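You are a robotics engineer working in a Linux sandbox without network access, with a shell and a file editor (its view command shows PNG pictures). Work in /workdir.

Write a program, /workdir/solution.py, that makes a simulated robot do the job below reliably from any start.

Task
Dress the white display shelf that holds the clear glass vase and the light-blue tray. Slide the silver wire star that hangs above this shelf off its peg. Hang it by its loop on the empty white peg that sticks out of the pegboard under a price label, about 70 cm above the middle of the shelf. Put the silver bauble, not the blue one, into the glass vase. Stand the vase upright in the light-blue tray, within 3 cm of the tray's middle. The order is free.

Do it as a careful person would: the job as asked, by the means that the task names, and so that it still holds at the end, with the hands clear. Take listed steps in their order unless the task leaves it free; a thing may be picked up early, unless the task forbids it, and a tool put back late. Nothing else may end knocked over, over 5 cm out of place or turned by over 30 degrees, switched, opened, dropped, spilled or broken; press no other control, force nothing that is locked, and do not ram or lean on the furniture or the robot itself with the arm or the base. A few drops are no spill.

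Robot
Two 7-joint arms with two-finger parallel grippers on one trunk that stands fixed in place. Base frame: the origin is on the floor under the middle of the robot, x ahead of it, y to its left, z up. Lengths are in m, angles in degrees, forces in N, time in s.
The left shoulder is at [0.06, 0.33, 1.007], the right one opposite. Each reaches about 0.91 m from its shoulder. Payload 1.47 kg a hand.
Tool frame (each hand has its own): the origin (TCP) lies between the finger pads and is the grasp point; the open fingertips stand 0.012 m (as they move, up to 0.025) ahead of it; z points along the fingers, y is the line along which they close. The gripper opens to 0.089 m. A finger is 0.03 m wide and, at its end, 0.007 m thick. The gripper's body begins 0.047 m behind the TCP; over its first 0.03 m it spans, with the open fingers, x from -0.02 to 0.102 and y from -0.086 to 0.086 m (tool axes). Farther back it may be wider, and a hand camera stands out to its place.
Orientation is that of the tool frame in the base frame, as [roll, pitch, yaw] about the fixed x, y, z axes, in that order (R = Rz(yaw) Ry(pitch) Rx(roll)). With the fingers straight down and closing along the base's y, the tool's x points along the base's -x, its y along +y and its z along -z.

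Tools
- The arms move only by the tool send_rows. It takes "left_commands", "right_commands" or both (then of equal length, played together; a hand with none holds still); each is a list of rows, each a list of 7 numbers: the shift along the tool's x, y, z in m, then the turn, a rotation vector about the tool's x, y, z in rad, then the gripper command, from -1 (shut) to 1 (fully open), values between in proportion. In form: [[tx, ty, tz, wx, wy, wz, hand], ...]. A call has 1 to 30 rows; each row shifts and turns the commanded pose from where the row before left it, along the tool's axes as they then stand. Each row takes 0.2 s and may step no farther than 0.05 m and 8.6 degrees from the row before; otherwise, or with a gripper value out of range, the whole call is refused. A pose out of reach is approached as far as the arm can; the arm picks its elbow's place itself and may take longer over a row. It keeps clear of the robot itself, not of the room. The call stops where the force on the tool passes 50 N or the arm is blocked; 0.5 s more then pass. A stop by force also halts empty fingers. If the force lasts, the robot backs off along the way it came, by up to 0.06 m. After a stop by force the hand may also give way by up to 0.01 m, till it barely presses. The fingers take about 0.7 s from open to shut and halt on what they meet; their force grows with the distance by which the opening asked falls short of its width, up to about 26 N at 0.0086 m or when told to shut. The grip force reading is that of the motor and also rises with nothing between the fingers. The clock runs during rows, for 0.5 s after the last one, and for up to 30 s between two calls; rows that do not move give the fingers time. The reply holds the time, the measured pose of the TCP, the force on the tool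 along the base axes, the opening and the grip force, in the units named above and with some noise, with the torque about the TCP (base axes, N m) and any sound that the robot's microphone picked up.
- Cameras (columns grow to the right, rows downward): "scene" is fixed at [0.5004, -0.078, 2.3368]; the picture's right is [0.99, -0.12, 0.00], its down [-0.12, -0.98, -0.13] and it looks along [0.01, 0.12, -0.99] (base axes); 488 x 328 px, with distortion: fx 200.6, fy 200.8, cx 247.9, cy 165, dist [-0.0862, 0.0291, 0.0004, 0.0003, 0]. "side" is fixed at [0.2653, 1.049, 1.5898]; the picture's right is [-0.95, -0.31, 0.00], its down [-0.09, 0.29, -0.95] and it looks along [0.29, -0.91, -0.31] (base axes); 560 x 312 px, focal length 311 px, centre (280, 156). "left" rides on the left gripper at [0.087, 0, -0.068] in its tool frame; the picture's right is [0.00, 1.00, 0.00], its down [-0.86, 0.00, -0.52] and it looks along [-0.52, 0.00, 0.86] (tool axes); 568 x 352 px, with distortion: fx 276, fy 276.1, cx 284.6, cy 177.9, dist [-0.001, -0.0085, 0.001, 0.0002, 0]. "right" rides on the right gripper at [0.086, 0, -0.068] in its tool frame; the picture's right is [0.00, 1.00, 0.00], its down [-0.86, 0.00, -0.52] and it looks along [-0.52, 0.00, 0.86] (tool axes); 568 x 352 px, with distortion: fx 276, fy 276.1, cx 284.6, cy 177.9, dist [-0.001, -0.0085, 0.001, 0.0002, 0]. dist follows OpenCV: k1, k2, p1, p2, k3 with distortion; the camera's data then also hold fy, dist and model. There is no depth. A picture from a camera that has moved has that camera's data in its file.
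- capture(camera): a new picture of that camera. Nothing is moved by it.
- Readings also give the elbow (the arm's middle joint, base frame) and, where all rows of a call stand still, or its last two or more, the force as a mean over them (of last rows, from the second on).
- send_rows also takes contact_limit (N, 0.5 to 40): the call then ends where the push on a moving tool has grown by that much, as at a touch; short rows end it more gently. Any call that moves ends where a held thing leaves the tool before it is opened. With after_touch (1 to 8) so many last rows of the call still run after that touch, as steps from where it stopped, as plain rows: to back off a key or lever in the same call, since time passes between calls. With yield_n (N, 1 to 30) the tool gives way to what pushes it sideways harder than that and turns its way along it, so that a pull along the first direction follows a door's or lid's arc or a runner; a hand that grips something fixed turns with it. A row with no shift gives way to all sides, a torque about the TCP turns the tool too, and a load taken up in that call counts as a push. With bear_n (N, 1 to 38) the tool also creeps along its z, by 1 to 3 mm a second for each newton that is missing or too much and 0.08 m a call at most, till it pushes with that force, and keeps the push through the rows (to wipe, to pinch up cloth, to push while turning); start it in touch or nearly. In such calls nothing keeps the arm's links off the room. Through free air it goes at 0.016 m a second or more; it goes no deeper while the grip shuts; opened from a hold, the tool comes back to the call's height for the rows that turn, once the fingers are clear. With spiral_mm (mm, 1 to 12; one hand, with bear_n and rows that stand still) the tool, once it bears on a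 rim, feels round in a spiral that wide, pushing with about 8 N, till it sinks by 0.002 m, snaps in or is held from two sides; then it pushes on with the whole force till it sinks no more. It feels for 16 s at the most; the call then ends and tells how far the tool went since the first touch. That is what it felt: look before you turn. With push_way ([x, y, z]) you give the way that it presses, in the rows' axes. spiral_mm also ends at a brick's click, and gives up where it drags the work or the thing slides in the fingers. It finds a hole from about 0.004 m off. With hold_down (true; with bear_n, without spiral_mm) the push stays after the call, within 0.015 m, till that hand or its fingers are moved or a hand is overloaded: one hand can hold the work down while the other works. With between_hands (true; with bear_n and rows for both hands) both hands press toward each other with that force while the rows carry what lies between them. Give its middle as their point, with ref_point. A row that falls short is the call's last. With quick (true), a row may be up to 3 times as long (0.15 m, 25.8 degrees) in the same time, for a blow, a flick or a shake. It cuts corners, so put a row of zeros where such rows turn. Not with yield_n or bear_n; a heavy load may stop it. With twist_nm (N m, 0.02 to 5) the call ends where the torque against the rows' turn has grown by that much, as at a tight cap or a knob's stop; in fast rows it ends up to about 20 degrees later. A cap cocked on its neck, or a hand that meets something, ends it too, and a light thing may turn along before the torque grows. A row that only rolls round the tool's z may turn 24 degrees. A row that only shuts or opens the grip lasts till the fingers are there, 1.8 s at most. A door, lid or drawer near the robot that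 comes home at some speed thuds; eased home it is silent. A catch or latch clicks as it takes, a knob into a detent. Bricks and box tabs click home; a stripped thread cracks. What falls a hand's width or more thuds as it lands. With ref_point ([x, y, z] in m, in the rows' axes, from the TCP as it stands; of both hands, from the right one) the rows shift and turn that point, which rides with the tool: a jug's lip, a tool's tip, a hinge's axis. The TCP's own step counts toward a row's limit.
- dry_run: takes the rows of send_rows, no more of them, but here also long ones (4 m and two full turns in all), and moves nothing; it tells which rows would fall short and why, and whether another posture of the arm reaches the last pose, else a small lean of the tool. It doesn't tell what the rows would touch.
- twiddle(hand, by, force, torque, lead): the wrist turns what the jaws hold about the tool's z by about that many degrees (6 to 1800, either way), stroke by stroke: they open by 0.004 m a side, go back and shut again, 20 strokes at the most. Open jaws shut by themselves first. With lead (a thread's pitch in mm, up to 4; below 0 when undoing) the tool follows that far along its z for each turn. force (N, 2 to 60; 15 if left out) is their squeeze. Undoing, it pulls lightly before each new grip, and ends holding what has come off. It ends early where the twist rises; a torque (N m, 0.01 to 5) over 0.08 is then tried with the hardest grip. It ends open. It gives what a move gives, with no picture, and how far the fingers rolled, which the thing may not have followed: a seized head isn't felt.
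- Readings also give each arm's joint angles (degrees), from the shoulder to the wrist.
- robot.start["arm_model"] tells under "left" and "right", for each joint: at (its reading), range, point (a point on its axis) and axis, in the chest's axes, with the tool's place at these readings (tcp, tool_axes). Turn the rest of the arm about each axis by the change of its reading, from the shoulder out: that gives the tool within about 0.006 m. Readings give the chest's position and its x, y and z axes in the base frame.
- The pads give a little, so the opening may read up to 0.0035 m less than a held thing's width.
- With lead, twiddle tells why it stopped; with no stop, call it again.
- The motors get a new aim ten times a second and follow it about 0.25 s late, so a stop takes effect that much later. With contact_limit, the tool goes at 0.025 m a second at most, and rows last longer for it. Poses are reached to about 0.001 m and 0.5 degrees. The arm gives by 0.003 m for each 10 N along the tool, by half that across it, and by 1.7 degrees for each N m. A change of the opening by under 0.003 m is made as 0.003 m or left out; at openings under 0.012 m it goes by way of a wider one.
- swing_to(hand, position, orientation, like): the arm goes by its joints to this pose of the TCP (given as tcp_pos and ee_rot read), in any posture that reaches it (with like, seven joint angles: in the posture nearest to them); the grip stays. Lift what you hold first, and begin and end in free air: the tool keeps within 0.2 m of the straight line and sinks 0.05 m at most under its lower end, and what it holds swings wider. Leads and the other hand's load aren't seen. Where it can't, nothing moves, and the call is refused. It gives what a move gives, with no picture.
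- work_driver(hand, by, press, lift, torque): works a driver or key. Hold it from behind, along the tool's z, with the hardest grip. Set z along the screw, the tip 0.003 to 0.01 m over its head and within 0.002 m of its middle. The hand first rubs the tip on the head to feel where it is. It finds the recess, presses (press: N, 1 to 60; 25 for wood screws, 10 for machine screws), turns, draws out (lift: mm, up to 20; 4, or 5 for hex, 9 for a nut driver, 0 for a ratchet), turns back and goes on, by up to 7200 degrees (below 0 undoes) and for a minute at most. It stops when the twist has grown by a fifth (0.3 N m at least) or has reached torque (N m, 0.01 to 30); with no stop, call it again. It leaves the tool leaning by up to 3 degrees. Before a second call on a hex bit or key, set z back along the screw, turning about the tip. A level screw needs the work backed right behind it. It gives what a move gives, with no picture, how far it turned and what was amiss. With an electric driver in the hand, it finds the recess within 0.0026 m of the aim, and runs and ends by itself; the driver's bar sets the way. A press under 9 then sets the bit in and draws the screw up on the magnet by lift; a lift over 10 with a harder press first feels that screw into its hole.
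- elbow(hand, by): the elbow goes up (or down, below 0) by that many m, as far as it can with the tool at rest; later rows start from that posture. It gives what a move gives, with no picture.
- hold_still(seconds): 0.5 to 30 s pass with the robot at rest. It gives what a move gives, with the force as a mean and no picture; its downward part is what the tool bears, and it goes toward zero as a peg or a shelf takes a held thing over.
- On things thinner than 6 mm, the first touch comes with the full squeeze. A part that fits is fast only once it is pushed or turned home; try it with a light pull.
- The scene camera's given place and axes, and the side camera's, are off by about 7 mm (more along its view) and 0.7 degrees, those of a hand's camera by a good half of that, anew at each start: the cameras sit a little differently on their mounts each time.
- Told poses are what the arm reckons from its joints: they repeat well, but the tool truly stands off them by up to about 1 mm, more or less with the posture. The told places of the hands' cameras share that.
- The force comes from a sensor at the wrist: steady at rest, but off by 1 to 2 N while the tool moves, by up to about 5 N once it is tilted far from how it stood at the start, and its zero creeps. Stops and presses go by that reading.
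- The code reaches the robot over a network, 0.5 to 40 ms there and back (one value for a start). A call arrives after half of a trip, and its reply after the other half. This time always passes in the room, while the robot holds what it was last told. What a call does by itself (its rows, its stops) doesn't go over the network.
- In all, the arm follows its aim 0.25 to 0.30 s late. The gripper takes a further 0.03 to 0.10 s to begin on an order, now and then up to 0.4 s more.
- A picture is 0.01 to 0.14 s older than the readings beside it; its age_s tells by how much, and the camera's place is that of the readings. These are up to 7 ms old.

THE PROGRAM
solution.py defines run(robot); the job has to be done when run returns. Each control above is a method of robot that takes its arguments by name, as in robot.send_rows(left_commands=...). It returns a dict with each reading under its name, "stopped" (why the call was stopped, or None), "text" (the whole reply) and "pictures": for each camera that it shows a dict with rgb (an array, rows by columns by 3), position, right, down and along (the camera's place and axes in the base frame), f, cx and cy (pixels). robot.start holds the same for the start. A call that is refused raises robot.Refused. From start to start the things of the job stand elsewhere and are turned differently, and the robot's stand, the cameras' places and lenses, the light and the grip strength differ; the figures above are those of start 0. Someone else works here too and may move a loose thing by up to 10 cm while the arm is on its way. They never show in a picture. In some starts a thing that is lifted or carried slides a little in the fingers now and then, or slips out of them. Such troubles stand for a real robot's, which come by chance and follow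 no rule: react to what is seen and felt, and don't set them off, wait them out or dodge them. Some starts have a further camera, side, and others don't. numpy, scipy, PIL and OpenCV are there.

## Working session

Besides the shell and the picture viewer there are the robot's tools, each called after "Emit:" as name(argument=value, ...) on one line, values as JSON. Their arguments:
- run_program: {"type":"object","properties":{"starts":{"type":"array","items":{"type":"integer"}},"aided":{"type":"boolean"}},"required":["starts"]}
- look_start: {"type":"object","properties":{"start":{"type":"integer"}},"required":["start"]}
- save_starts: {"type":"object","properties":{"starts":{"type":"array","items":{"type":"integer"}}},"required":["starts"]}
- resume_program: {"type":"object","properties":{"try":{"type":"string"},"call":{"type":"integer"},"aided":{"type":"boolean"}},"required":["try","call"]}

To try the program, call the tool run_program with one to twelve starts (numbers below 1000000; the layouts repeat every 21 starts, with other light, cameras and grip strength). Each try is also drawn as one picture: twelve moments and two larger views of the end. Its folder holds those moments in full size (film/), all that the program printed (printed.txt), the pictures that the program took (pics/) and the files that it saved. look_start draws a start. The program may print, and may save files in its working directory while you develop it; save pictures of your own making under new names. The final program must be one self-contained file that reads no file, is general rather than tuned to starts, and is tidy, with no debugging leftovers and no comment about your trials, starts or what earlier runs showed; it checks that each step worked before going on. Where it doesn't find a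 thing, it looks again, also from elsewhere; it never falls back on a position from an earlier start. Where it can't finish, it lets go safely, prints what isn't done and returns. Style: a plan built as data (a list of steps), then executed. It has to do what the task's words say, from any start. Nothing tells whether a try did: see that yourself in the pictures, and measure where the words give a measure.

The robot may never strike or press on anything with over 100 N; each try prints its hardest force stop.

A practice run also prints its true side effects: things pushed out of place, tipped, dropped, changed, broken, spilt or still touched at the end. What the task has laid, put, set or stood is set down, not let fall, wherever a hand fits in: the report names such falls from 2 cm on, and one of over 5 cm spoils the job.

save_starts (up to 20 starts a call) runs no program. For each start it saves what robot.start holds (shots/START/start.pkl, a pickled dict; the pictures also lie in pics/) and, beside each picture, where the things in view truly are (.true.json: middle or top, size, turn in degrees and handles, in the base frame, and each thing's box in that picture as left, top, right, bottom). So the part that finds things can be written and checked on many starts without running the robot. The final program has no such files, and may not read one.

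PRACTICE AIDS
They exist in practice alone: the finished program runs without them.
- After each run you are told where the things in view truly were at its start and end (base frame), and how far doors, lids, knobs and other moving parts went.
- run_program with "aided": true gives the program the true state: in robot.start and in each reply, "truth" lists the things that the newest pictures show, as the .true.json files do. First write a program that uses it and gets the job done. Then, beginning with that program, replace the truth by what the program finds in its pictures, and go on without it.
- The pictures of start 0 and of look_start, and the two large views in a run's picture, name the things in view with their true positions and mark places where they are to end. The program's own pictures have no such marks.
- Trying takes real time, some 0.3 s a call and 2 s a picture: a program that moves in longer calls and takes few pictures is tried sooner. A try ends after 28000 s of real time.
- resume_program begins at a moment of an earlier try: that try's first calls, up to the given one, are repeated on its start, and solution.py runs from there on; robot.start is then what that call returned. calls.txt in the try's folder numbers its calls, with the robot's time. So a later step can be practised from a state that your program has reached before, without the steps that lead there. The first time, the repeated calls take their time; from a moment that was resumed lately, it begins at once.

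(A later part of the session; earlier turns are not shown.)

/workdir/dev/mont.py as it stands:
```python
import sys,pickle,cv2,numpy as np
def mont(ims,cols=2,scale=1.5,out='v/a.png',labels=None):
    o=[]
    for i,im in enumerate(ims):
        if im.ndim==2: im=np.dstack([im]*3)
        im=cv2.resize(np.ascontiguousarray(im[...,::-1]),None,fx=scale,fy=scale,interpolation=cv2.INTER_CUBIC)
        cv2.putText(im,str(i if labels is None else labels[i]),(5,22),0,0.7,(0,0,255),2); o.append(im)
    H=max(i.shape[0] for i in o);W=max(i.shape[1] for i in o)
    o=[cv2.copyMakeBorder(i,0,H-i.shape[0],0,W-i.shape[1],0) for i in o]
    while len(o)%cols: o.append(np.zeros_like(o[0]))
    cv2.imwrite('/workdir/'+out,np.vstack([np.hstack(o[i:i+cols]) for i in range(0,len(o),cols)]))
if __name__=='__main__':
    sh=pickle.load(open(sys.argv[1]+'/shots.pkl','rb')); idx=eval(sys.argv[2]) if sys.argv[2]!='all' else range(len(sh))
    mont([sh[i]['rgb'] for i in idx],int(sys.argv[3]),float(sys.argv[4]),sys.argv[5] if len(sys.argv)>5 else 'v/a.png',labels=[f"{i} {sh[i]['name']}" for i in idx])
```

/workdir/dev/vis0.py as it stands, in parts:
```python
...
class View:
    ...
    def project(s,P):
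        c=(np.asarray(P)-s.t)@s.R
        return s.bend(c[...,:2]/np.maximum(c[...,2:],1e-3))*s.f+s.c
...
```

View /workdir/v/a.png

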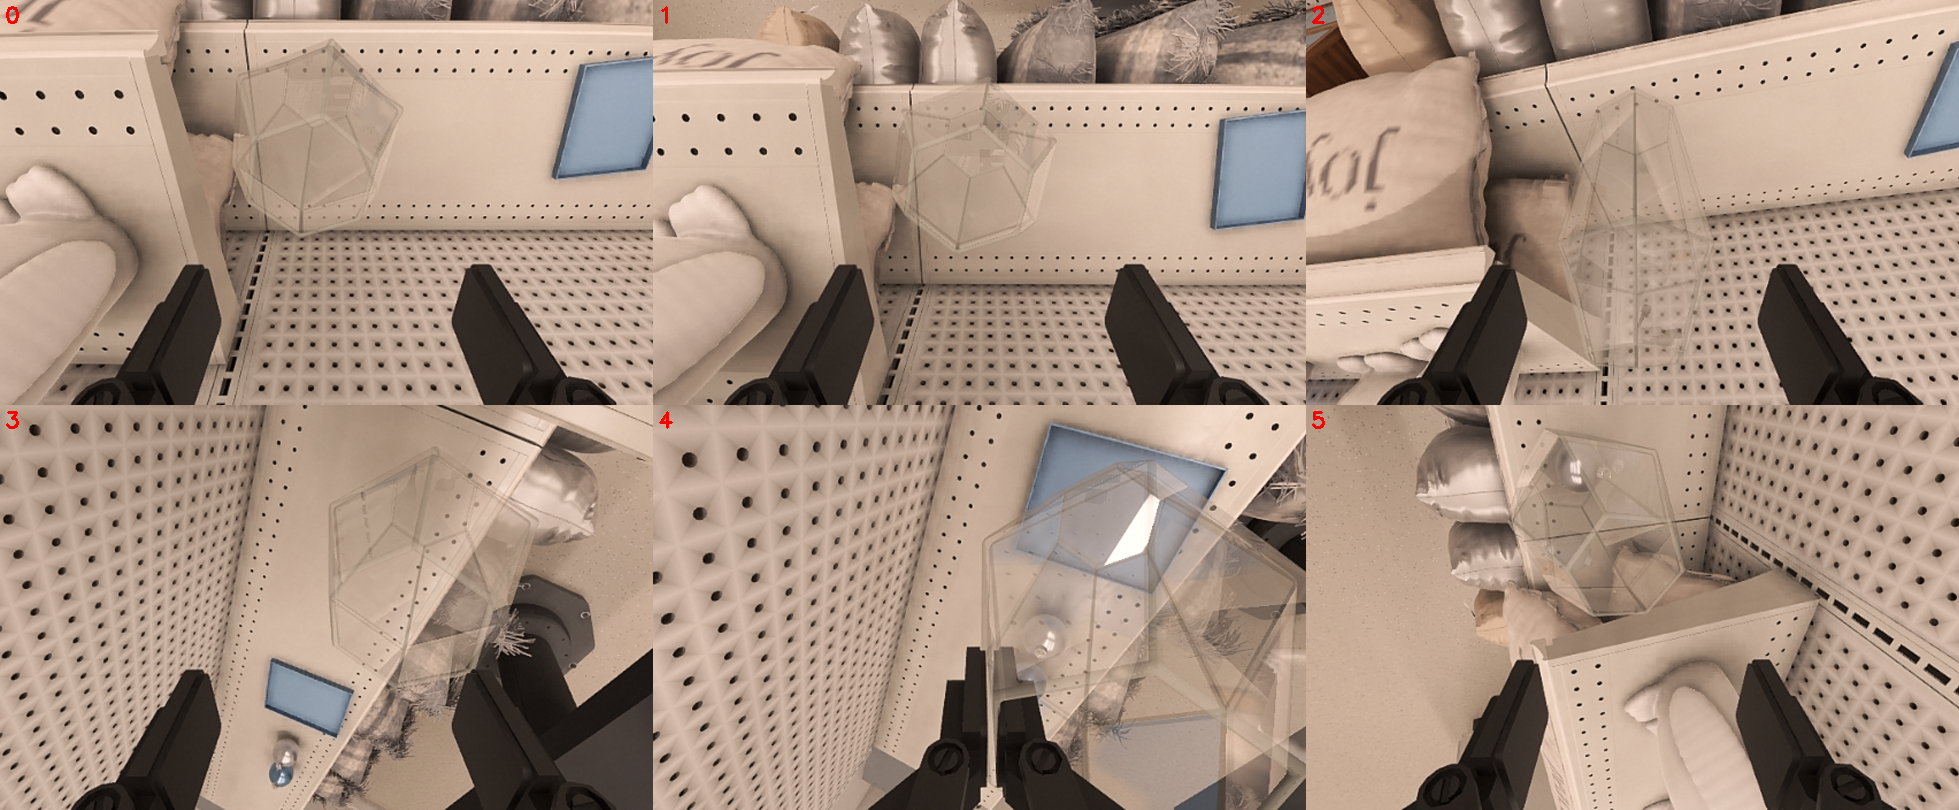

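```bash
mkdir -p /workdir/src && cd /workdir && cat > src/a_head.py <<'E'
"""Dress the display shelf: vase into the tray, silver bauble into the vase, star onto the empty peg.

The hand cameras are calibrated on the pegboard's holes, and each thing is found by fitting its
shape to their pictures. Every move is tried on a model of the arms and the room before it is
made. The job itself is a list of steps, each with a check that tells whether it is done.
Lengths are in metres, angles in radians and forces in newtons, all in the robot's base frame.
"""

import itertools
import warnings
from collections import namedtuple

import cv2
import numpy as np
from scipy import ndimage
from scipy.optimize import least_squares, minimize
from scipy.spatial.transform import Rotation as Rot

warnings.filterwarnings("ignore", message="Gimbal lock")

HANDS = ("left", "right")
AHEAD, LEFT, UP = np.eye(3)
DEG = np.pi / 180

# The hand.
WIDE_OPEN = 0.089
CAMERA_PLACE = np.array([0.087, 0.0, -0.068])
CAMERA_AXES = np.array([[0.0, -0.856, -0.517], [1.0, 0.0, 0.0], [0.0, -0.517, 0.856]])

# The furniture.
HOLE_PITCH = 0.0254
SHELF_DEPTH = 0.32
PEG_HEIGHT = 0.70
PEG_RADIUS = 0.0025
PEG_TIP = np.array([-0.018, 0.0, 0.015])
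BAY_EDGE = 0.53

# The things. The vase's rings are (corner radius, height) from foot to rim.
VASE_OUTSIDE = np.array([[0.056, 0.0], [0.076, 0.208], [0.044, 0.289]])
VASE_INSIDE = np.array([[0.052, 0.009], [0.070, 0.208], [0.040, 0.289]])
VASE_HEIGHT = VASE_OUTSIDE[-1, 1]
VASE_WEIGHT = 9.5
TRAY_SIZE = np.array([0.17, 0.14, 0.012])
TRAY_FLOOR = 0.002
BAUBLE_RADIUS = 0.03
STAR_WEIGHT = 1.7

Pose = namedtuple("Pose", "p R")


class Trouble(Exception):
    """A step cannot go on as it was planned."""


def unit(v):
    v = np.asarray(v, float)
    return v / np.linalg.norm(v, axis=-1, keepdims=True)


def turn(axis, angle):
    return Rot.from_rotvec(unit(axis) * angle).as_matrix()


def frame(z, x):
    """The rotation with this z axis whose x axis lies nearest to the given one."""
    z = unit(z)
    x = unit(x - z * np.dot(x, z))
    return np.column_stack([x, np.cross(z, x), z])


def shifted(pose, by):
    return Pose(pose.p + by, pose.R)


def compose(a, b):
    return Pose(a.p + a.R @ b.p, a.R @ b.R)


def inverse(pose):
    return Pose(-pose.R.T @ pose.p, pose.R.T)


def place(pose, points):
    return np.asarray(points) @ pose.R.T + pose.p


def angle_between(Ra, Rb):
    return Rot.from_matrix(Ra.T @ Rb).magnitude()


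def along(segments, spacing):
    """Points spread over line segments, and the direction of the segment at each."""
    points, ways = [], []
    for a, b in segments:
        n = max(1, round(np.linalg.norm(b - a) / spacing))
        points.append(a + np.outer((np.arange(n) + 0.5) / n, b - a))
        ways.append(np.tile(unit(b - a), (n, 1)))
    return np.vstack(points), np.vstack(ways)


def rod_distance(points, a, b):
    """Distance of points from the segment between a and b."""
    off, way = points - a, b - a
    share = np.clip((off * way).sum(-1) / ((way * way).sum(-1) + 1e-12), 0, 1)
    return np.linalg.norm(off - share[..., None] * way, axis=-1)
E
cat > src/b_arm.py <<'E'
# ---------------------------------------------------------------- models of the robot and the room


def hand_balls(opening):
    """Balls (x, y, z, radius) in the tool frame that cover the hand."""
    half = opening / 2
    tip = np.sqrt(0.055**2 - (half - 0.008) ** 2) - 0.030
    balls = [(0, 0, -0.088, 0.038), (0, 0, -0.125, 0.045), (0.06, 0, -0.115, 0.025),
             (-0.05, 0, -0.135, 0.03), (0, 0, -0.17, 0.05), (0, 0, -0.22, 0.055),
             (0, 0, -0.26, 0.055)]
    for side in (-1, 1):
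        for x in (-0.008, 0.008):
            balls += [(x, side * (half + 0.003), tip - 0.007, 0.008),
                      (x, side * (half + 0.005), tip - 0.022, 0.009)]
        balls += [(0, side * (half + 0.013), tip - 0.044, 0.018),
                  (0, side * (half + 0.020), -0.060, 0.023), (0, side * 0.035, -0.082, 0.026),
                  (0.083, side * 0.01, -0.076, 0.027)]
    return np.array(balls)


class Arm:
    """Kinematics of one arm, for many postures at once."""

    def __init__(self, start, hand):
        model = start["arm_model"][hand]
        chest = np.array(start["chest axes"], float).T
        origin = np.array(start["chest position"], float)
        self.q0 = np.radians(model["at"])
        self.low, self.high = np.radians(model["range"]).T
        self.points = np.array(model["point"]) @ chest.T + origin
        self.axes = unit(model["axis"]) @ chest.T
        self.tcp = chest @ np.array(model["tcp"]) + origin
        self.rot = Rot.from_matrix(chest @ np.array(model["tool_axes"]).T).as_matrix()
        self.skew = np.cross(np.eye(3)[None], self.axes[:, None])
        self.shoulder = self.points[0]

    def forward(self, q):
        """Tool position and rotation, and each joint's point and axis."""
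        d = (np.atleast_2d(q) - self.q0)[..., None, None]
        turns = np.eye(3) + np.sin(d) * self.skew + (1 - np.cos(d)) * (self.skew @ self.skew)
        n = len(turns)
        R, t = np.tile(np.eye(3), (n, 1, 1)), np.zeros((n, 3))
        points, axes = np.empty((n, 7, 3)), np.empty((n, 7, 3))
        for j in range(7):
            points[:, j], axes[:, j] = R @ self.points[j] + t, R @ self.axes[j]
            R = R @ turns[:, j]
            t = points[:, j] - R @ self.points[j]
        return R @ self.tcp + t, R @ self.rot, points, axes

    def pose(self, q):
        tcp, rot, _, _ = self.forward(q)
        return Pose(tcp[0], rot[0])

    def solve(self, p, R, q, rounds, ease=0.0):
        """Postures near q that reach the poses, and which of them do.

        With ease, the joints also drift away from their limits.
        """
        q = np.array(q, float)
        middle, half = (self.high + self.low) / 2, (self.high - self.low) / 2
        for k in range(rounds + 1):
            tcp, rot, points, axes = self.forward(q)
            twist = Rot.from_matrix(R @ rot.transpose(0, 2, 1)).as_rotvec()
            error = np.hstack([p - tcp, 0.3 * twist])
            if k == rounds:
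                return q, np.abs(error).max(1) < 1e-3
            J = np.concatenate([np.cross(axes, tcp[:, None] - points), 0.3 * axes], 2)
            Jt = J.transpose(0, 2, 1)
            pull = -ease * ((q - middle) / half) ** 5 * (k < rounds - 5)
            rest = error[..., None] - Jt @ pull[..., None]
            step = pull + (J @ np.linalg.solve(Jt @ J + 1e-4 * np.eye(6), rest))[..., 0]
            step *= np.minimum(1, 0.5 / (np.abs(step).max(1, keepdims=True) + 1e-9))
            q = np.clip(q + step, self.low + 0.03, self.high - 0.03)

    def slack(self, q):
        """How far the tightest joint is from its limit."""
        return np.minimum(q - self.low, self.high - q).min(-1)

    def links(self, q):
        """Centres and radii of balls that cover the upper arm and the forearm."""
        _, _, points, _ = self.forward(q)
        elbow, wrist = points[:, 3], points[:, 5]
        upper = [self.shoulder + (elbow - self.shoulder) * s for s in (0.6, 0.8, 1.0)]
        lower = [elbow + (wrist - elbow) * s for s in (0.2, 0.4, 0.6, 0.8, 1.0)]
        return np.stack(upper + lower, 1), np.array([0.075] * 4 + [0.07] * 4)

    def rods(self, q):
        """The whole arm in one posture, as rods for the other arm to keep off."""
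        tool, points = self.pose(q), self.forward(q)[2][0]
        wrist, palm, camera, *fingers = place(tool, [
            (0, 0, -0.25), (0, 0, -0.11), CAMERA_PLACE, (0, 0.05, -0.06), (0, -0.05, -0.06),
            (0, 0.045, 0), (0, -0.045, 0)])
        return [(self.shoulder, points[3], 0.08), (points[3], points[5], 0.075),
                (wrist, palm, 0.06), (palm, camera, 0.035), (*fingers[:2], 0.04),
                (*fingers[2:], 0.03)]


class Room:
    """Named obstacles: boxes (low corner, high corner) and rods (end, end, radius)."""

    def __init__(self, parts=()):
        self.parts = dict(parts)

    def without(self, *names):
        return Room((name, part) for name, part in self.parts.items() if name not in names)

    def plus(self, **parts):
        return Room({**self.parts, **parts})

    def gap(self, centres, radii):
        """Least distance between each set of balls and the obstacles."""
        centres = np.asarray(centres, np.float32)
        nearest = np.full(centres.shape[:-1], np.inf, np.float32)
        for shape in itertools.chain(*self.parts.values()):
            a, b = np.array(shape[:2], np.float32)
            if len(shape) == 3:
                distance = rod_distance(centres, a, b) - shape[2]
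            else:
                out = np.maximum(a - centres, centres - b)
                distance = np.linalg.norm(np.maximum(out, 0), axis=-1) + np.minimum(out.max(-1), 0)
            nearest = np.minimum(nearest, distance)
        return (nearest - radii).min(-1)


def trunk(arms):
    """The robot's base plate, mast, head and shoulder columns."""
    columns = [(arm.shoulder - 0.27 * UP, arm.shoulder, 0.07) for arm in arms]
    return columns + [((-0.15, -0.44, 0), (0.16, 0.44, 0.75)),
                      ((-0.1, 0, 0.7), (-0.1, 0, 1.5), 0.06),
                      ((-0.075, -0.04, 1.54), (-0.075, 0.04, 1.54), 0.115)]
E
cat > dev/lib.py <<'E'
import sys,glob,pickle,time,os
sys.path.insert(0,'/workdir/dev')
for _f in sorted(glob.glob('/workdir/src/*.py')): exec(compile(open(_f).read(),_f,'exec'))
from mont import mont
np.set_printoptions(precision=4,suppress=True,linewidth=200)
def start(i): return pickle.load(open(f'/workdir/shots/{i}/start.pkl','rb'))
E
cat > dev/u1.py <<'E'
exec(open('/workdir/dev/lib.py').read())
import vis0
st=start(0); A={h:Arm(st,h) for h in HANDS}
sh=pickle.load(open('runs/007_start0/shots.pkl','rb')); s4=pickle.load(open('runs/004_start0/shots.pkl','rb'));s6=pickle.load(open('runs/006_start0/shots.pkl','rb'))
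ims=[]
for p in [sh[1],sh[10],sh[15],sh[7],sh[9],s6[16]]:
    v=vis0.View(p); im=cv2.resize(np.array(p['rgb']),None,fx=1.6,fy=1.6,interpolation=cv2.INTER_CUBIC)
    for h in HANDS:
        if h==p['cam']: continue
        q=np.radians(p['state'][h+'_joint angles']); c,r=A[h].links(q); hb=hand_balls(p['state'][h+'_gripper_width'])
        C=np.vstack([c[0],place(A[h].pose(q),hb[:,:3])]); r=np.r_[r,hb[:,3]]
        for c,rr in zip(C,r):
            d=(c-v.t)@v.R[:,2]
            if d<0.1: continue
            n=unit(c-v.t); e1=unit(np.cross(n,UP)); e2=np.cross(n,e1); a=np.linspace(0,6.283,30)[:,None]
            uv=v.project(c+rr*(np.cos(a)*e1+np.sin(a)*e2))*1.6
            cv2.polylines(im,[uv.astype(np.int32)],True,(255,0,0),1)
    ims.append(im)
mont(ims,2,1.0)
E
python3 dev/u1.py
```

```text
(no output)
```

View /workdir/v/a.png

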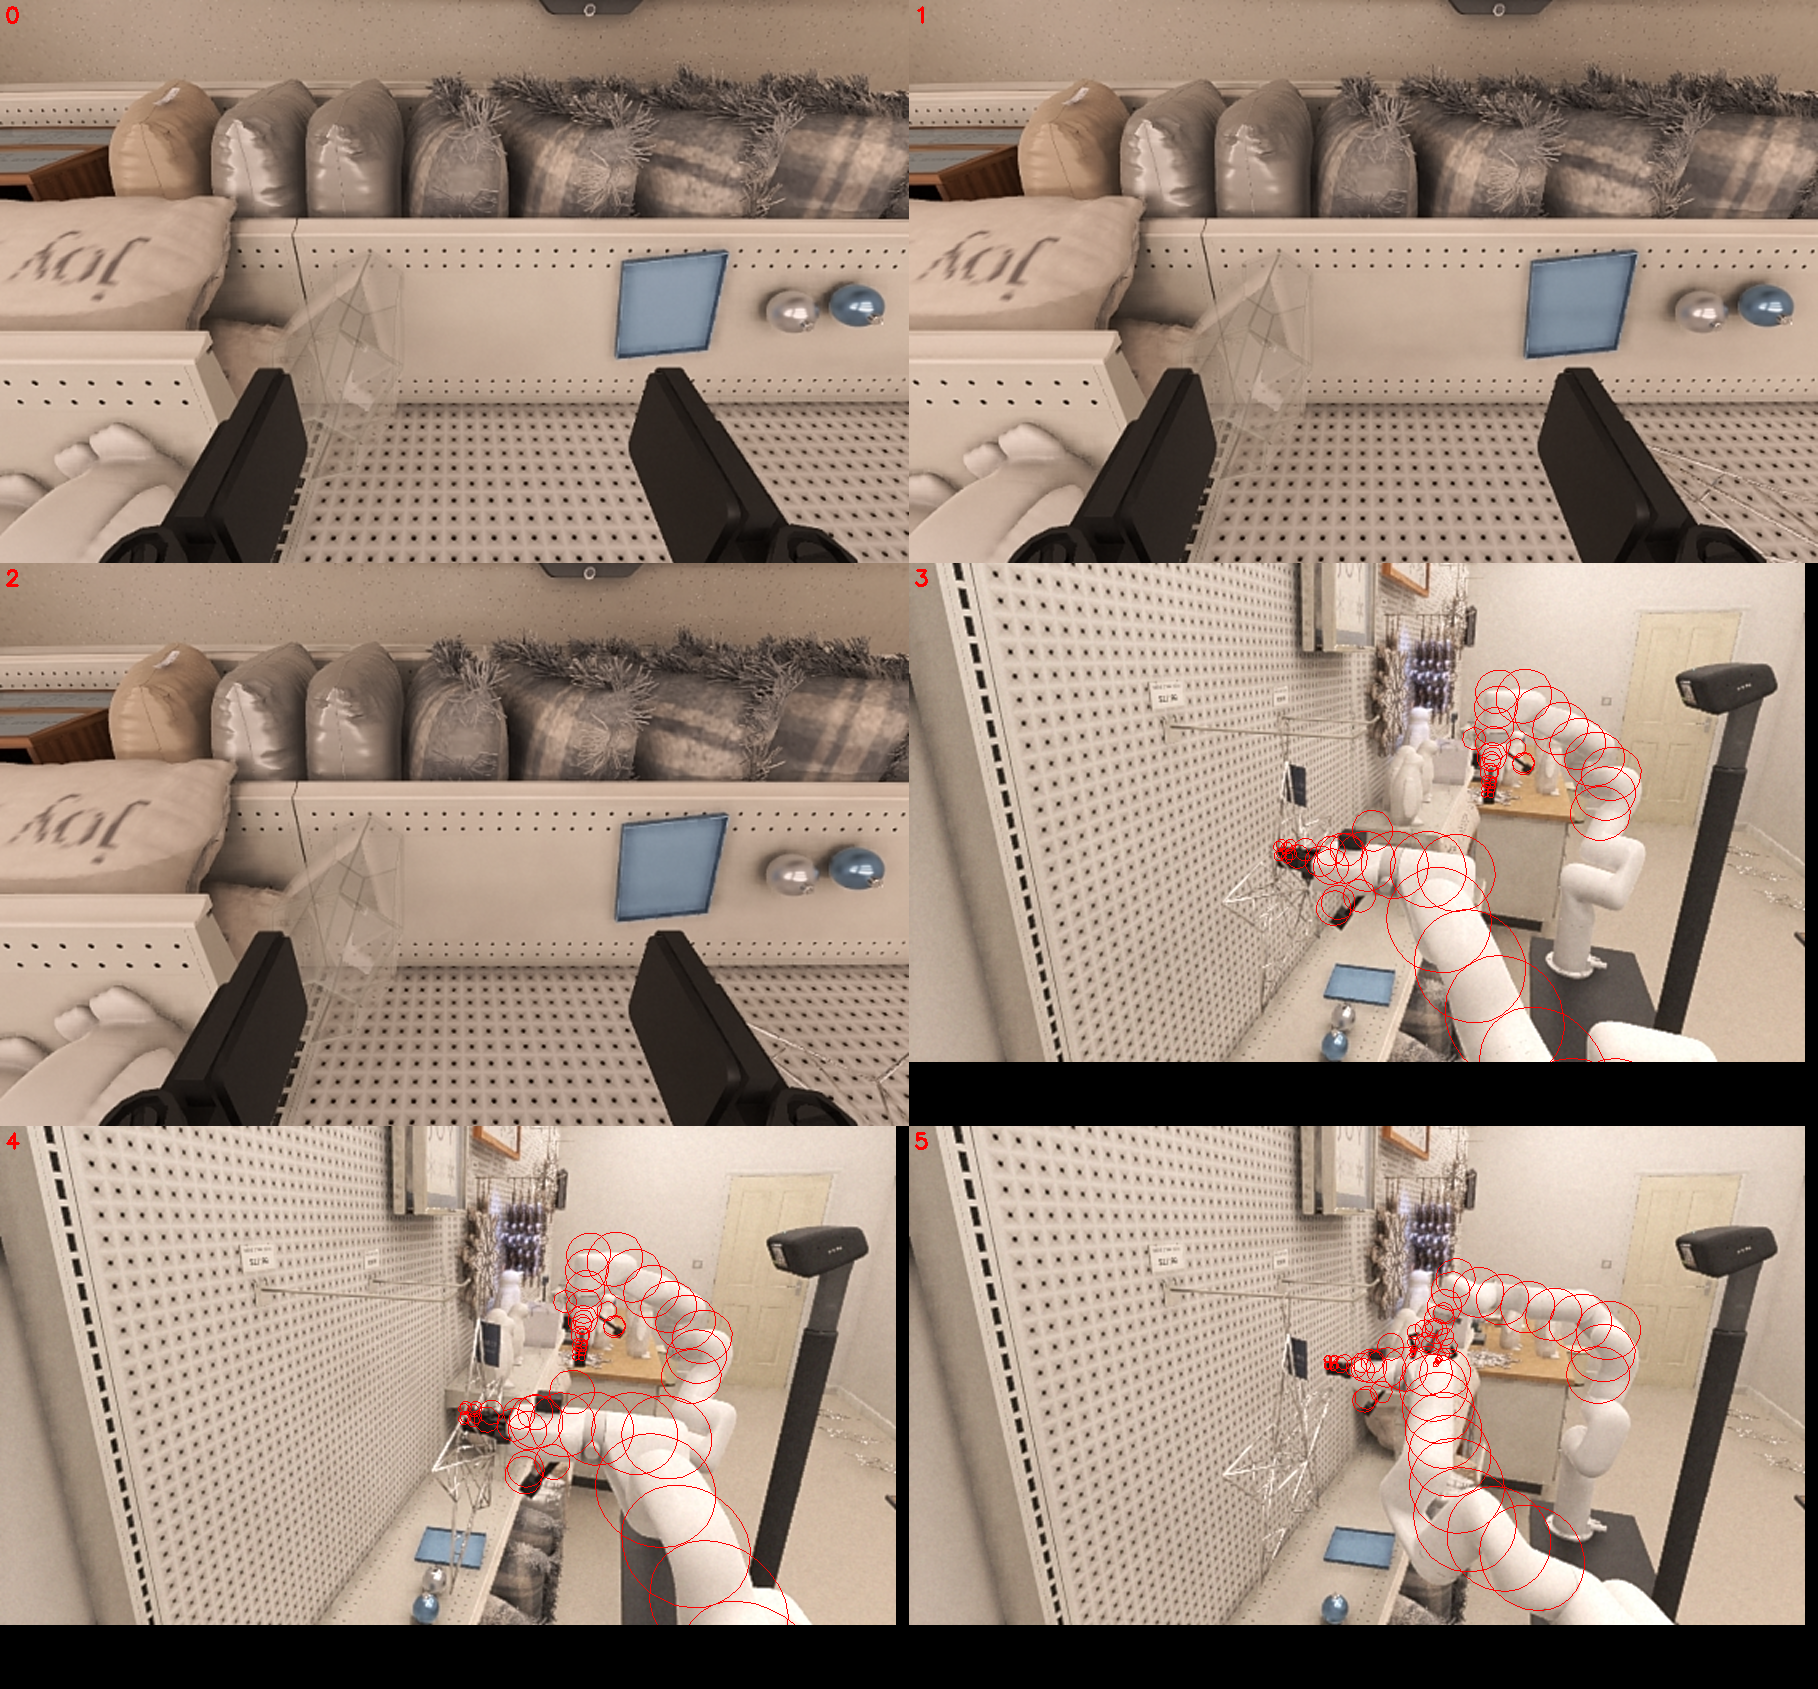

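```bash
cd /workdir; ls src dev; cat > dev/u1.py <<'E'
exec(open('/workdir/dev/lib.py').read())
import vis0
st=start(0); A={h:Arm(st,h) for h in HANDS}
al=[]
for r in ('003','004','005','006','007'):
    al+=[p for p in pickle.load(open(f'runs/{r}_start0/shots.pkl','rb')) if p['cam']=='side']
ims=[]
for p in al[:9]:
    v=vis0.View(p); S=2.2; im=cv2.resize(np.array(p['rgb']),None,fx=S,fy=S,interpolation=cv2.INTER_CUBIC)
    for h in HANDS:
        q=np.radians(p['state'][h+'_joint angles']); _,_,P,Ax=A[h].forward(q); P=P[0];Ax=Ax[0]
        cv2.polylines(im,[(v.project(P[[0,2,3,5,6]])*S).astype(np.int32)],False,(255,0,0),1)
        for j in (1,3,5):
            uv=(v.project(np.array([P[j],P[j]+0.1*Ax[j],P[j]-0.1*Ax[j]]))*S).astype(int)
            cv2.line(im,tuple(uv[0]),tuple(uv[1]),(0,160,0),2); cv2.line(im,tuple(uv[0]),tuple(uv[2]),(0,0,255),2)
    ims.append(im[130:,560:])
mont(ims,3,1.0)
E
python3 dev/u1.py
```

```text
dev:
arm.py
base.py
dev
e1.py
e2.py
e3.py
e4.py
e5.py
fol.py
hdr.py
kin.py
lib.py
mont.py
mount0.pkl
runs
t1.py
t10.py
t2.py
t3.py
t4.py
t5.py
t6.py
t7.py
t8.py
t9.py
tri.py
u1.py
vis0.py

src:
a_head.py
b_arm.py
```

View /workdir/v/a.png

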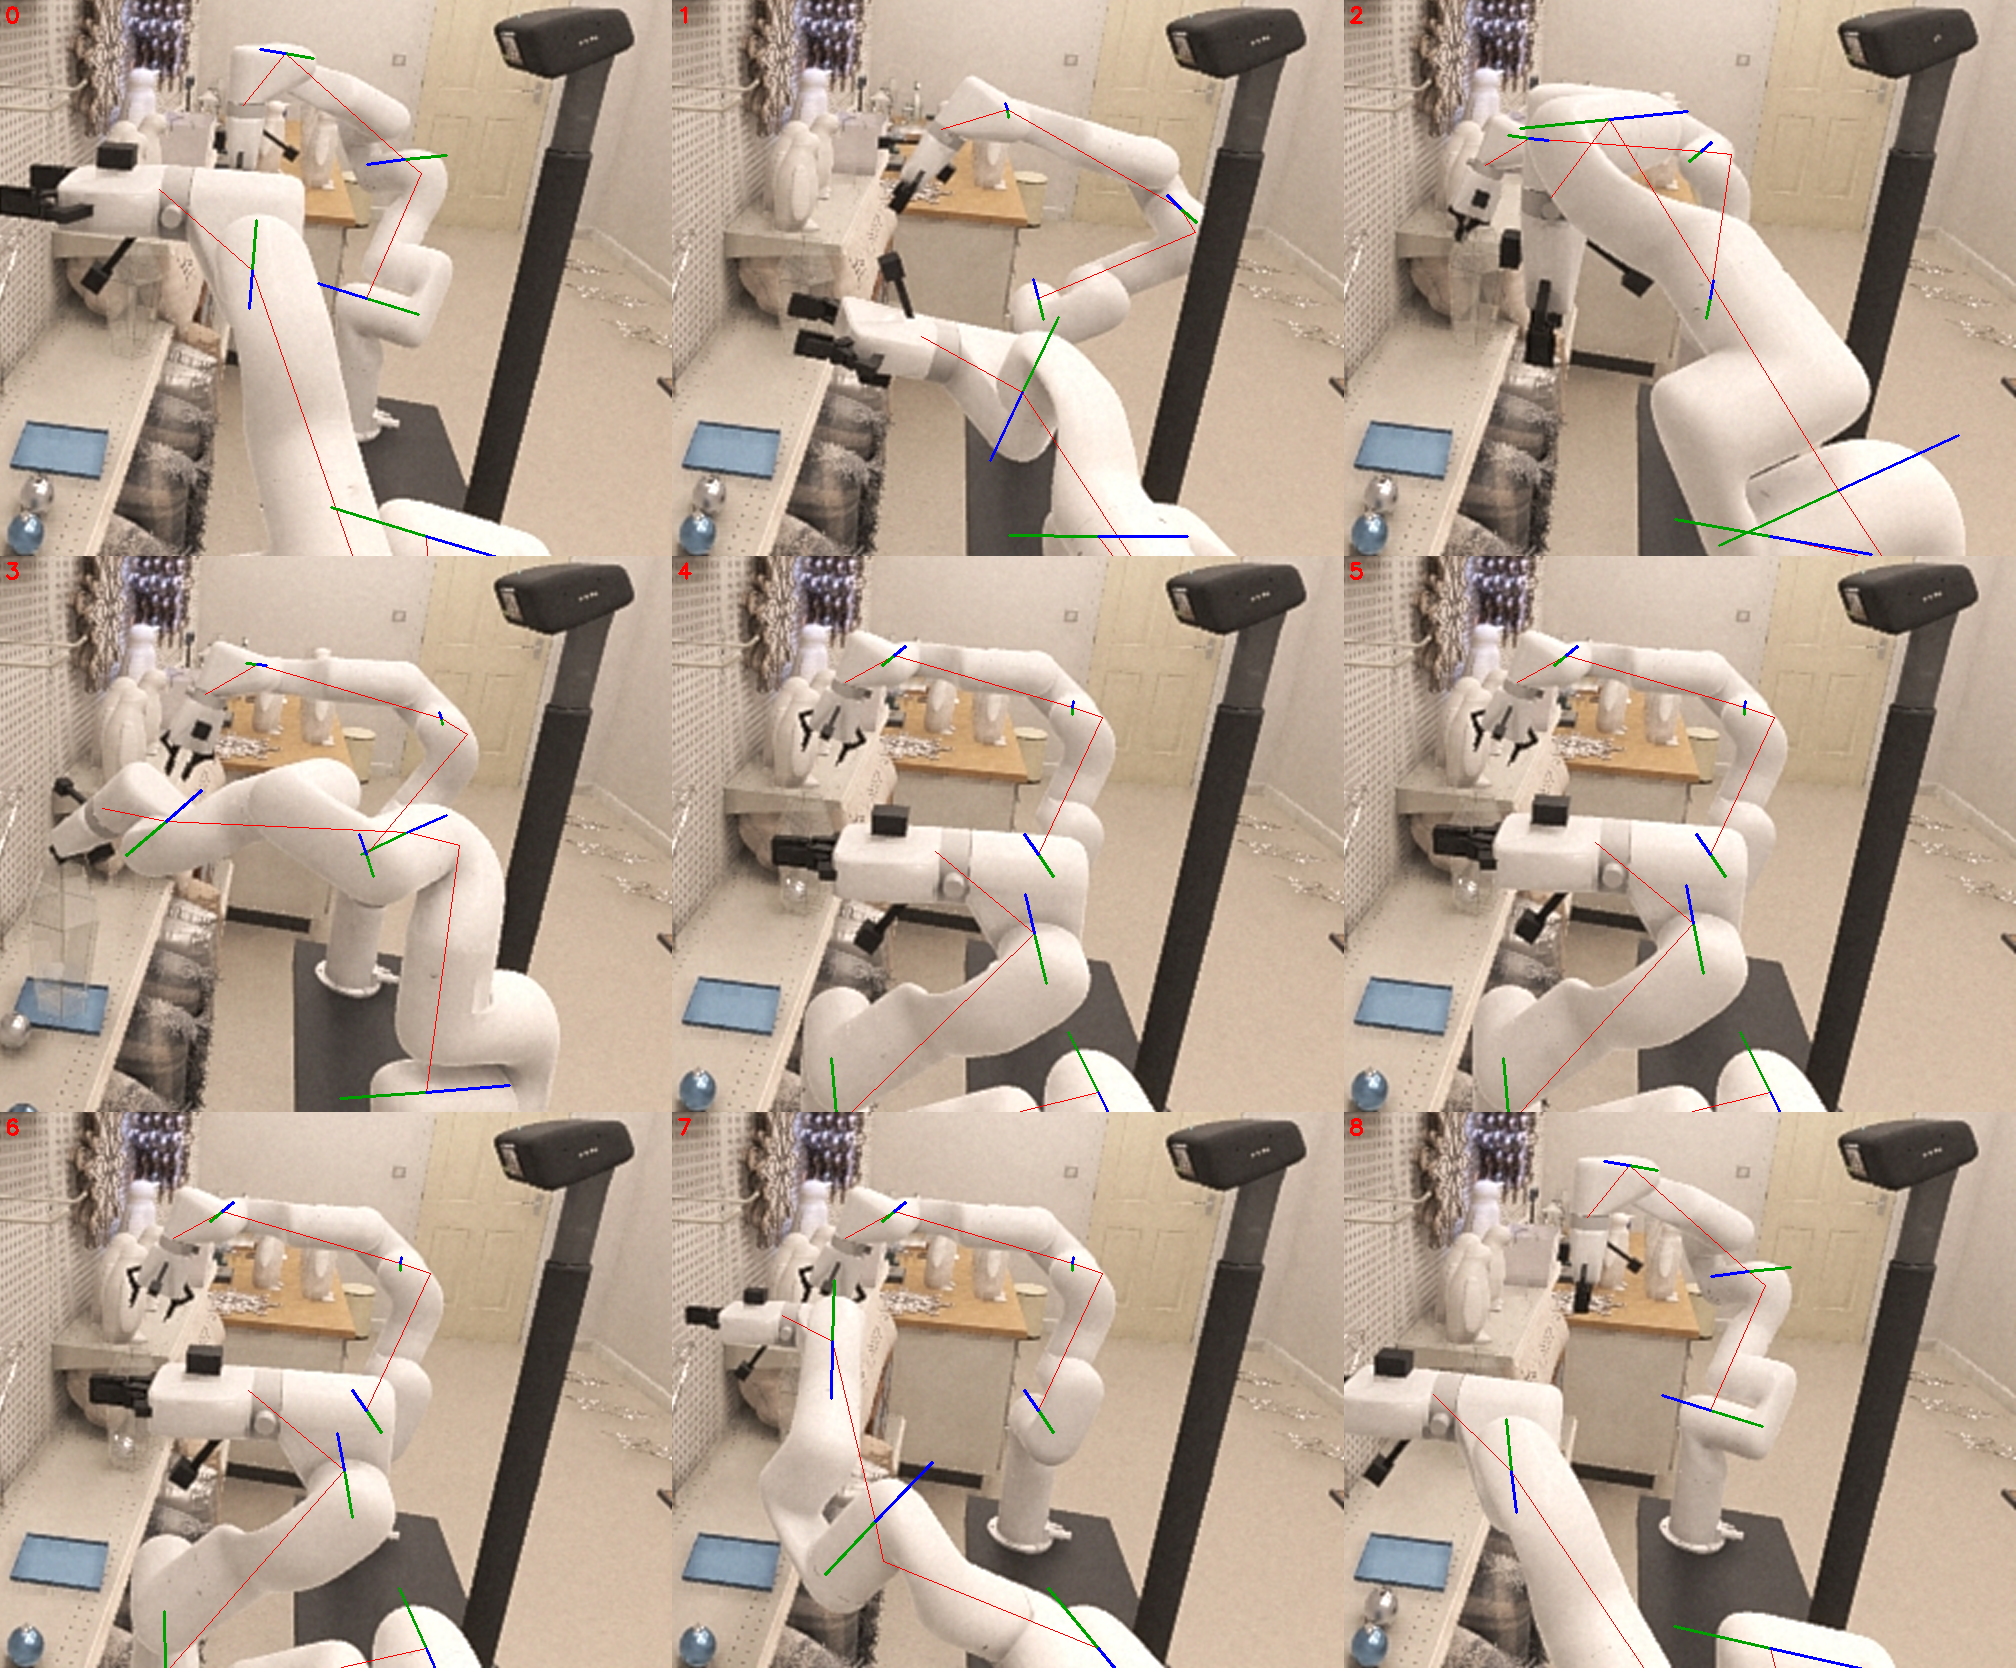

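```bash
cd /workdir; python3 - <<'E'
s=open('src/b_arm.py').read()
a=s.index('    balls = [(0, 0, -0.088'); b=s.index('    return np.array(balls)')
s=s[:a]+'''    balls = [(0.095, 0, -0.082, 0.031), (0.06, 0, -0.12, 0.022), (-0.047, 0, -0.135, 0.028),
             (0, 0, -0.17, 0.05), (0, 0, -0.21, 0.05), (0, 0, -0.255, 0.052)]
    for side in (-1, 1):
        for x in (-0.008, 0.008):
            balls += [(x, side * (half + 0.003), tip - 0.007, 0.008),
                      (x, side * (half + 0.005), tip - 0.022, 0.009)]
        balls += [(0, side * (half + 0.013), tip - 0.044, 0.018),
                  (0, side * (half + 0.020), -0.060, 0.023),
                  (0, side * 0.027, -0.095, 0.035), (0, side * 0.018, -0.13, 0.04)]
'''+s[b:]
a=s.index('        _, _, points, _ = self.forward(q)\n        elbow'); b=s.index('    def rods')
s=s[:a]+'''        _, _, points, axes = self.forward(q)
        top, elbow, wrist = points[:, 2], points[:, 3], points[:, 5]
        hinge, forearm, bend = axes[:, 3], axes[:, 4], axes[:, 5]
        balls = [(0.4 * self.shoulder + 0.6 * top, 0.07), (0.15 * self.shoulder + 0.85 * top, 0.07),
                 (elbow, 0.065), (elbow + 0.08 * hinge, 0.06),
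                 (wrist - 0.31 * forearm + 0.07 * hinge, 0.06),
                 (wrist - 0.24 * forearm + 0.02 * hinge, 0.065), (wrist - 0.17 * forearm, 0.06),
                 (wrist - 0.09 * forearm + 0.02 * bend, 0.06), (wrist + 0.05 * bend, 0.055),
                 (wrist - 0.015 * bend, 0.055)]
        return np.stack([centre for centre, _ in balls], 1), np.array([r for _, r in balls])

'''+s[b:]
s=s.replace("(self.shoulder, points[3], 0.08), (points[3], points[5], 0.075)","(self.shoulder, points[3], 0.11), (points[3], points[5], 0.10)")
open('src/b_arm.py','w').write(s)
s=open('dev/u1.py').read()
a=s.index('        q=np.radians'); b=s.index('    ims.append')
s=s[:a]+'''        q=np.radians(p['state'][h+'_joint angles']); c,r=A[h].links(q); hb=hand_balls(p['state'][h+'_gripper_width'])
        C=np.vstack([c[0],place(A[h].pose(q),hb[:,:3])]); r=np.r_[r,hb[:,3]]
        for c,rr in zip(C,r):
            n=unit(c-v.t); e1=unit(np.cross(n,UP)); e2=np.cross(n,e1); a=np.linspace(0,6.283,30)[:,None]
            cv2.polylines(im,[(v.project(c+rr*(np.cos(a)*e1+np.sin(a)*e2))*S).astype(np.int32)],True,(255,0,0),1)
'''+s[b:].replace('mont(ims,3,1.0)','mont([ims[i] for i in (1,3,4,7)],2,0.9)')
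open('dev/u1.py','w').write(s)
E
python3 dev/u1.py; cat runs/004_start0/calls.txt | head -20; head -c 1500 runs/004_start0/printed.txt
```

```text
1 3.2 s send_rows
2 4.6 s send_rows
3 4.6 s capture
4 6.0 s send_rows
5 6.1 s capture
6 7.9 s send_rows
7 7.9 s capture
8 8.7 s send_rows
9 8.7 s capture
10 10.7 s send_rows
11 10.7 s capture
12 12.1 s send_rows
13 12.1 s capture
14 13.5 s send_rows
15 13.5 s capture
16 15.2 s send_rows
17 15.3 s capture
18 17.2 s send_rows
19 17.2 s capture
20 20.0 s send_rows
left t 3.2 [0.3007 0.3836 1.28  ] [-134.7, 89.8, -134.8] q [69.4, -115.4, -7.3, 160.2, -81.7, 73.3, -137.5] F [0.8, -0.5, -0.2] T [0.0, -0.03, 0.1] w 0.0887 0.1  err 0.0008 0.2
left t 4.6 [0.3501 0.3844 1.2957] [179.5, 62.3, 179.5] q [69.9, -85.2, -12.7, 133.9, -65.5, 86.5, -139.6] F [1.2, 0.2, -0.1] T [-0.01, 0.06, -0.01] w 0.0887 0.1  err 0.0009 0.3
left t 6.0 [0.418  0.3841 1.3668] [179.9, 75.3, 179.9] q [75.2, -79.1, -20.3, 127.9, -81.2, 73.5, -137.4] F [0.9, -0.8, 0.0] T [0.02, 0.04, 0.11] w 0.0887 0.0  err 0.0004 0.1
left t 7.9 [0.411  0.5106 1.3463] [179.8, 63.7, 146.1] q [128.4, -91.7, 13.2, 96.3, -91.4, 129.7, -175.6] F [0.9, -0.1, 0.2] T [0.04, 0.1, -0.05] w 0.0887 0.1  err 0.0103 2.6
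left t 8.7 [0.4117 0.5112 1.3468] [-179.0, 63.6, 147.7] q [128.2, -91.6, 13.0, 96.1, -91.5, 129.6, -175.1] F [0.7, -0.3, -0.3] T [0.0, 0.03, -0.02] w 0.0887 0.1  err 0.1071 24.2
left t 10.7 [0.5042 0.4288 1.4378] [179.6, 70.2, 153.6] q [135.9, -81.8, 1.1, 90.1, -107.1, 113.5, -172.1] F [0.9, -0.6, -0.2] T [0.03, 0.03, 0.04] w 0.0887 0.0  err 0.0015 0.3
left t 12.1 [0.5201 0.3843 1.3632] [179.7, 72.9, 179.7] q [132.9, -93.2, -12.9, 120.4, -125.5, 114.7, -149.2] F [1.1, -0.4, -0.4] T [0.03, 0.01, 0.06] w 0.0887 0.0  err 0.0012 0.5
left t 13.5 [0.5081 0.3451 1.3696] [180.0, 77.1, -156.0] q [132.2, -79.3, -26.0, 122.9, -139.3, 126.8, -130.5] F [1.1, -0.7, -0.1] T [0.02, 0.01, 0.17] w 0.0887 0.1  err 0.0003 0.1
left t 15.2 [0.4606 0.2854 1.4653] [179.9, 73.8, -132.6] q [147.9, -43.9, -41.2,
```

View /workdir/v/a.png

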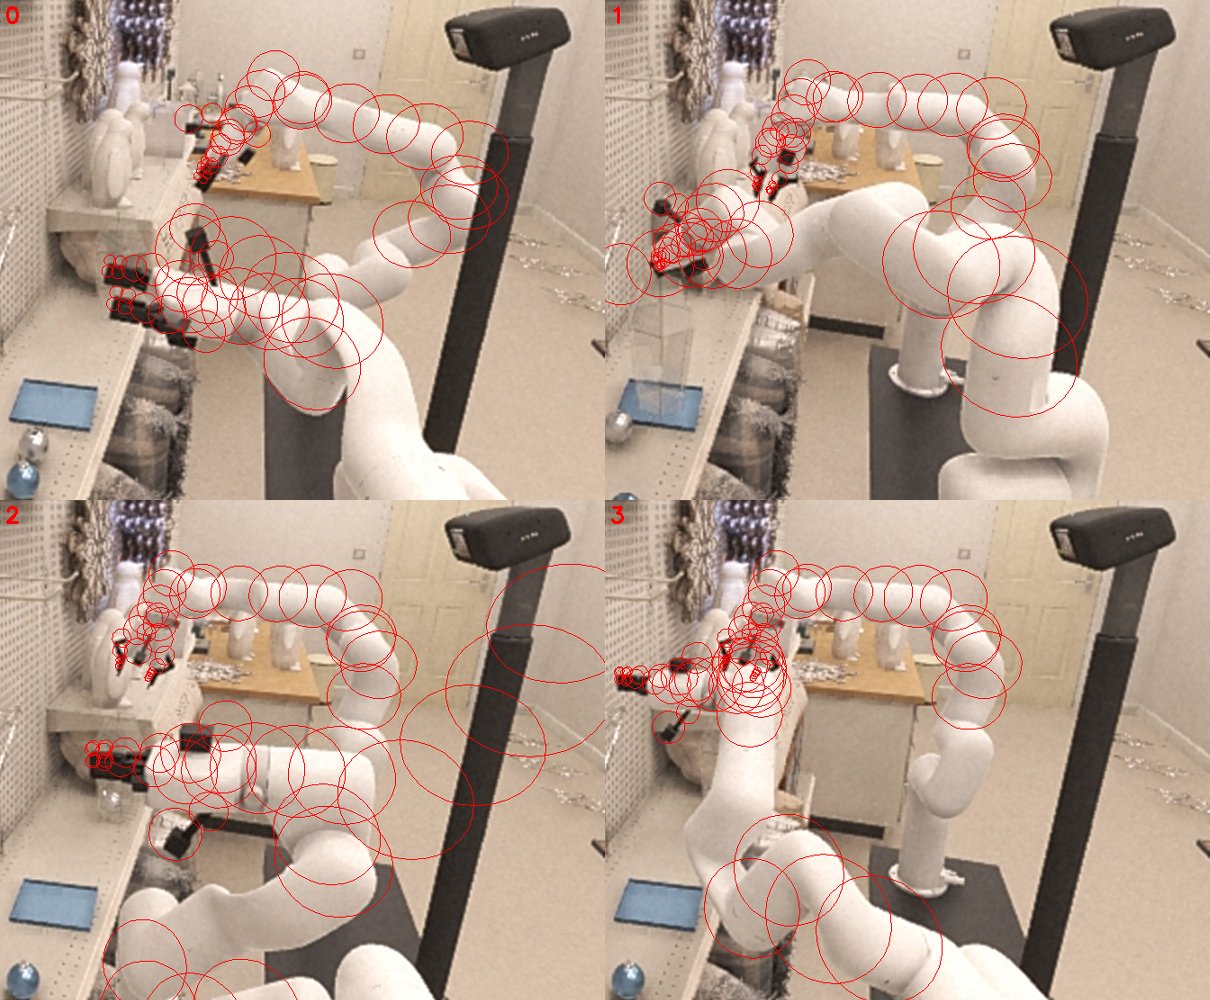

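```bash
cd /workdir; python3 - <<'E'
exec(open('/workdir/dev/lib.py').read())
for i in (0,2,4):
  st=start(i)
  for h in HANDS:
    a=Arm(st,h); t,R,P,Ax=a.forward(np.zeros(7)); print(i,h,np.degrees(a.low).round(),np.degrees(a.high).round()); 
    if i==0: print(np.hstack([P[0]-a.shoulder,Ax[0]]).round(3),t-a.shoulder,R[0].round(2))
E
```

```text
0 left [-175. -116. -175.   -3. -175.  -95. -175.] [175. 118. 175. 181. 175. 178. 175.]
[[ 0.     0.     0.     0.     0.    -1.   ]
 [ 0.     0.     0.    -0.     1.     0.   ]
 [-0.     0.     0.293 -0.     0.    -1.   ]
 [ 0.052  0.     0.293 -0.     1.    -0.   ]
 [-0.025 -0.     0.636  0.    -0.    -1.   ]
 [-0.025 -0.     0.636  0.     1.    -0.   ]
 [-0.101  0.     0.733 -0.    -0.    -1.   ]] [[-0.101   0.      0.8824]] [[-1. -0.  0.]
 [ 0. -1.  0.]
 [ 0.  0.  1.]]
0 right [-175. -116. -175.   -3. -175.  -95. -175.] [175. 118. 175. 181. 175. 178. 175.]
[[ 0.     0.     0.     0.     0.     1.   ]
 [ 0.     0.     0.    -0.     1.     0.   ]
 [-0.     0.     0.293 -0.    -0.     1.   ]
 [ 0.052  0.     0.293 -0.     1.    -0.   ]
 [-0.025  0.     0.636 -0.     0.     1.   ]
 [-0.025  0.     0.636 -0.     1.    -0.   ]
 [-0.101  0.     0.733 -0.     0.     1.   ]] [[-0.101   0.      0.8823]] [[-1.  0. -0.]
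 [-0. -1.  0.]
 [-0.  0.  1.]]
2 left [-175. -116. -175.   -3. -175.  -95. -175.] [175. 118. 175. 181. 175. 178. 175.]
2 right [-175. -116. -175.   -3. -175.  -95. -175.] [175. 118. 175. 181. 175. 178. 175.]
4 left [-175. -116. -175.   -3. -175.  -95. -175.] [175. 118. 175. 181. 175. 178. 175.]
4 right [-175. -116. -175.   -3. -175.  -95. -175.] [175. 118. 175. 181. 175. 178. 175.]
```

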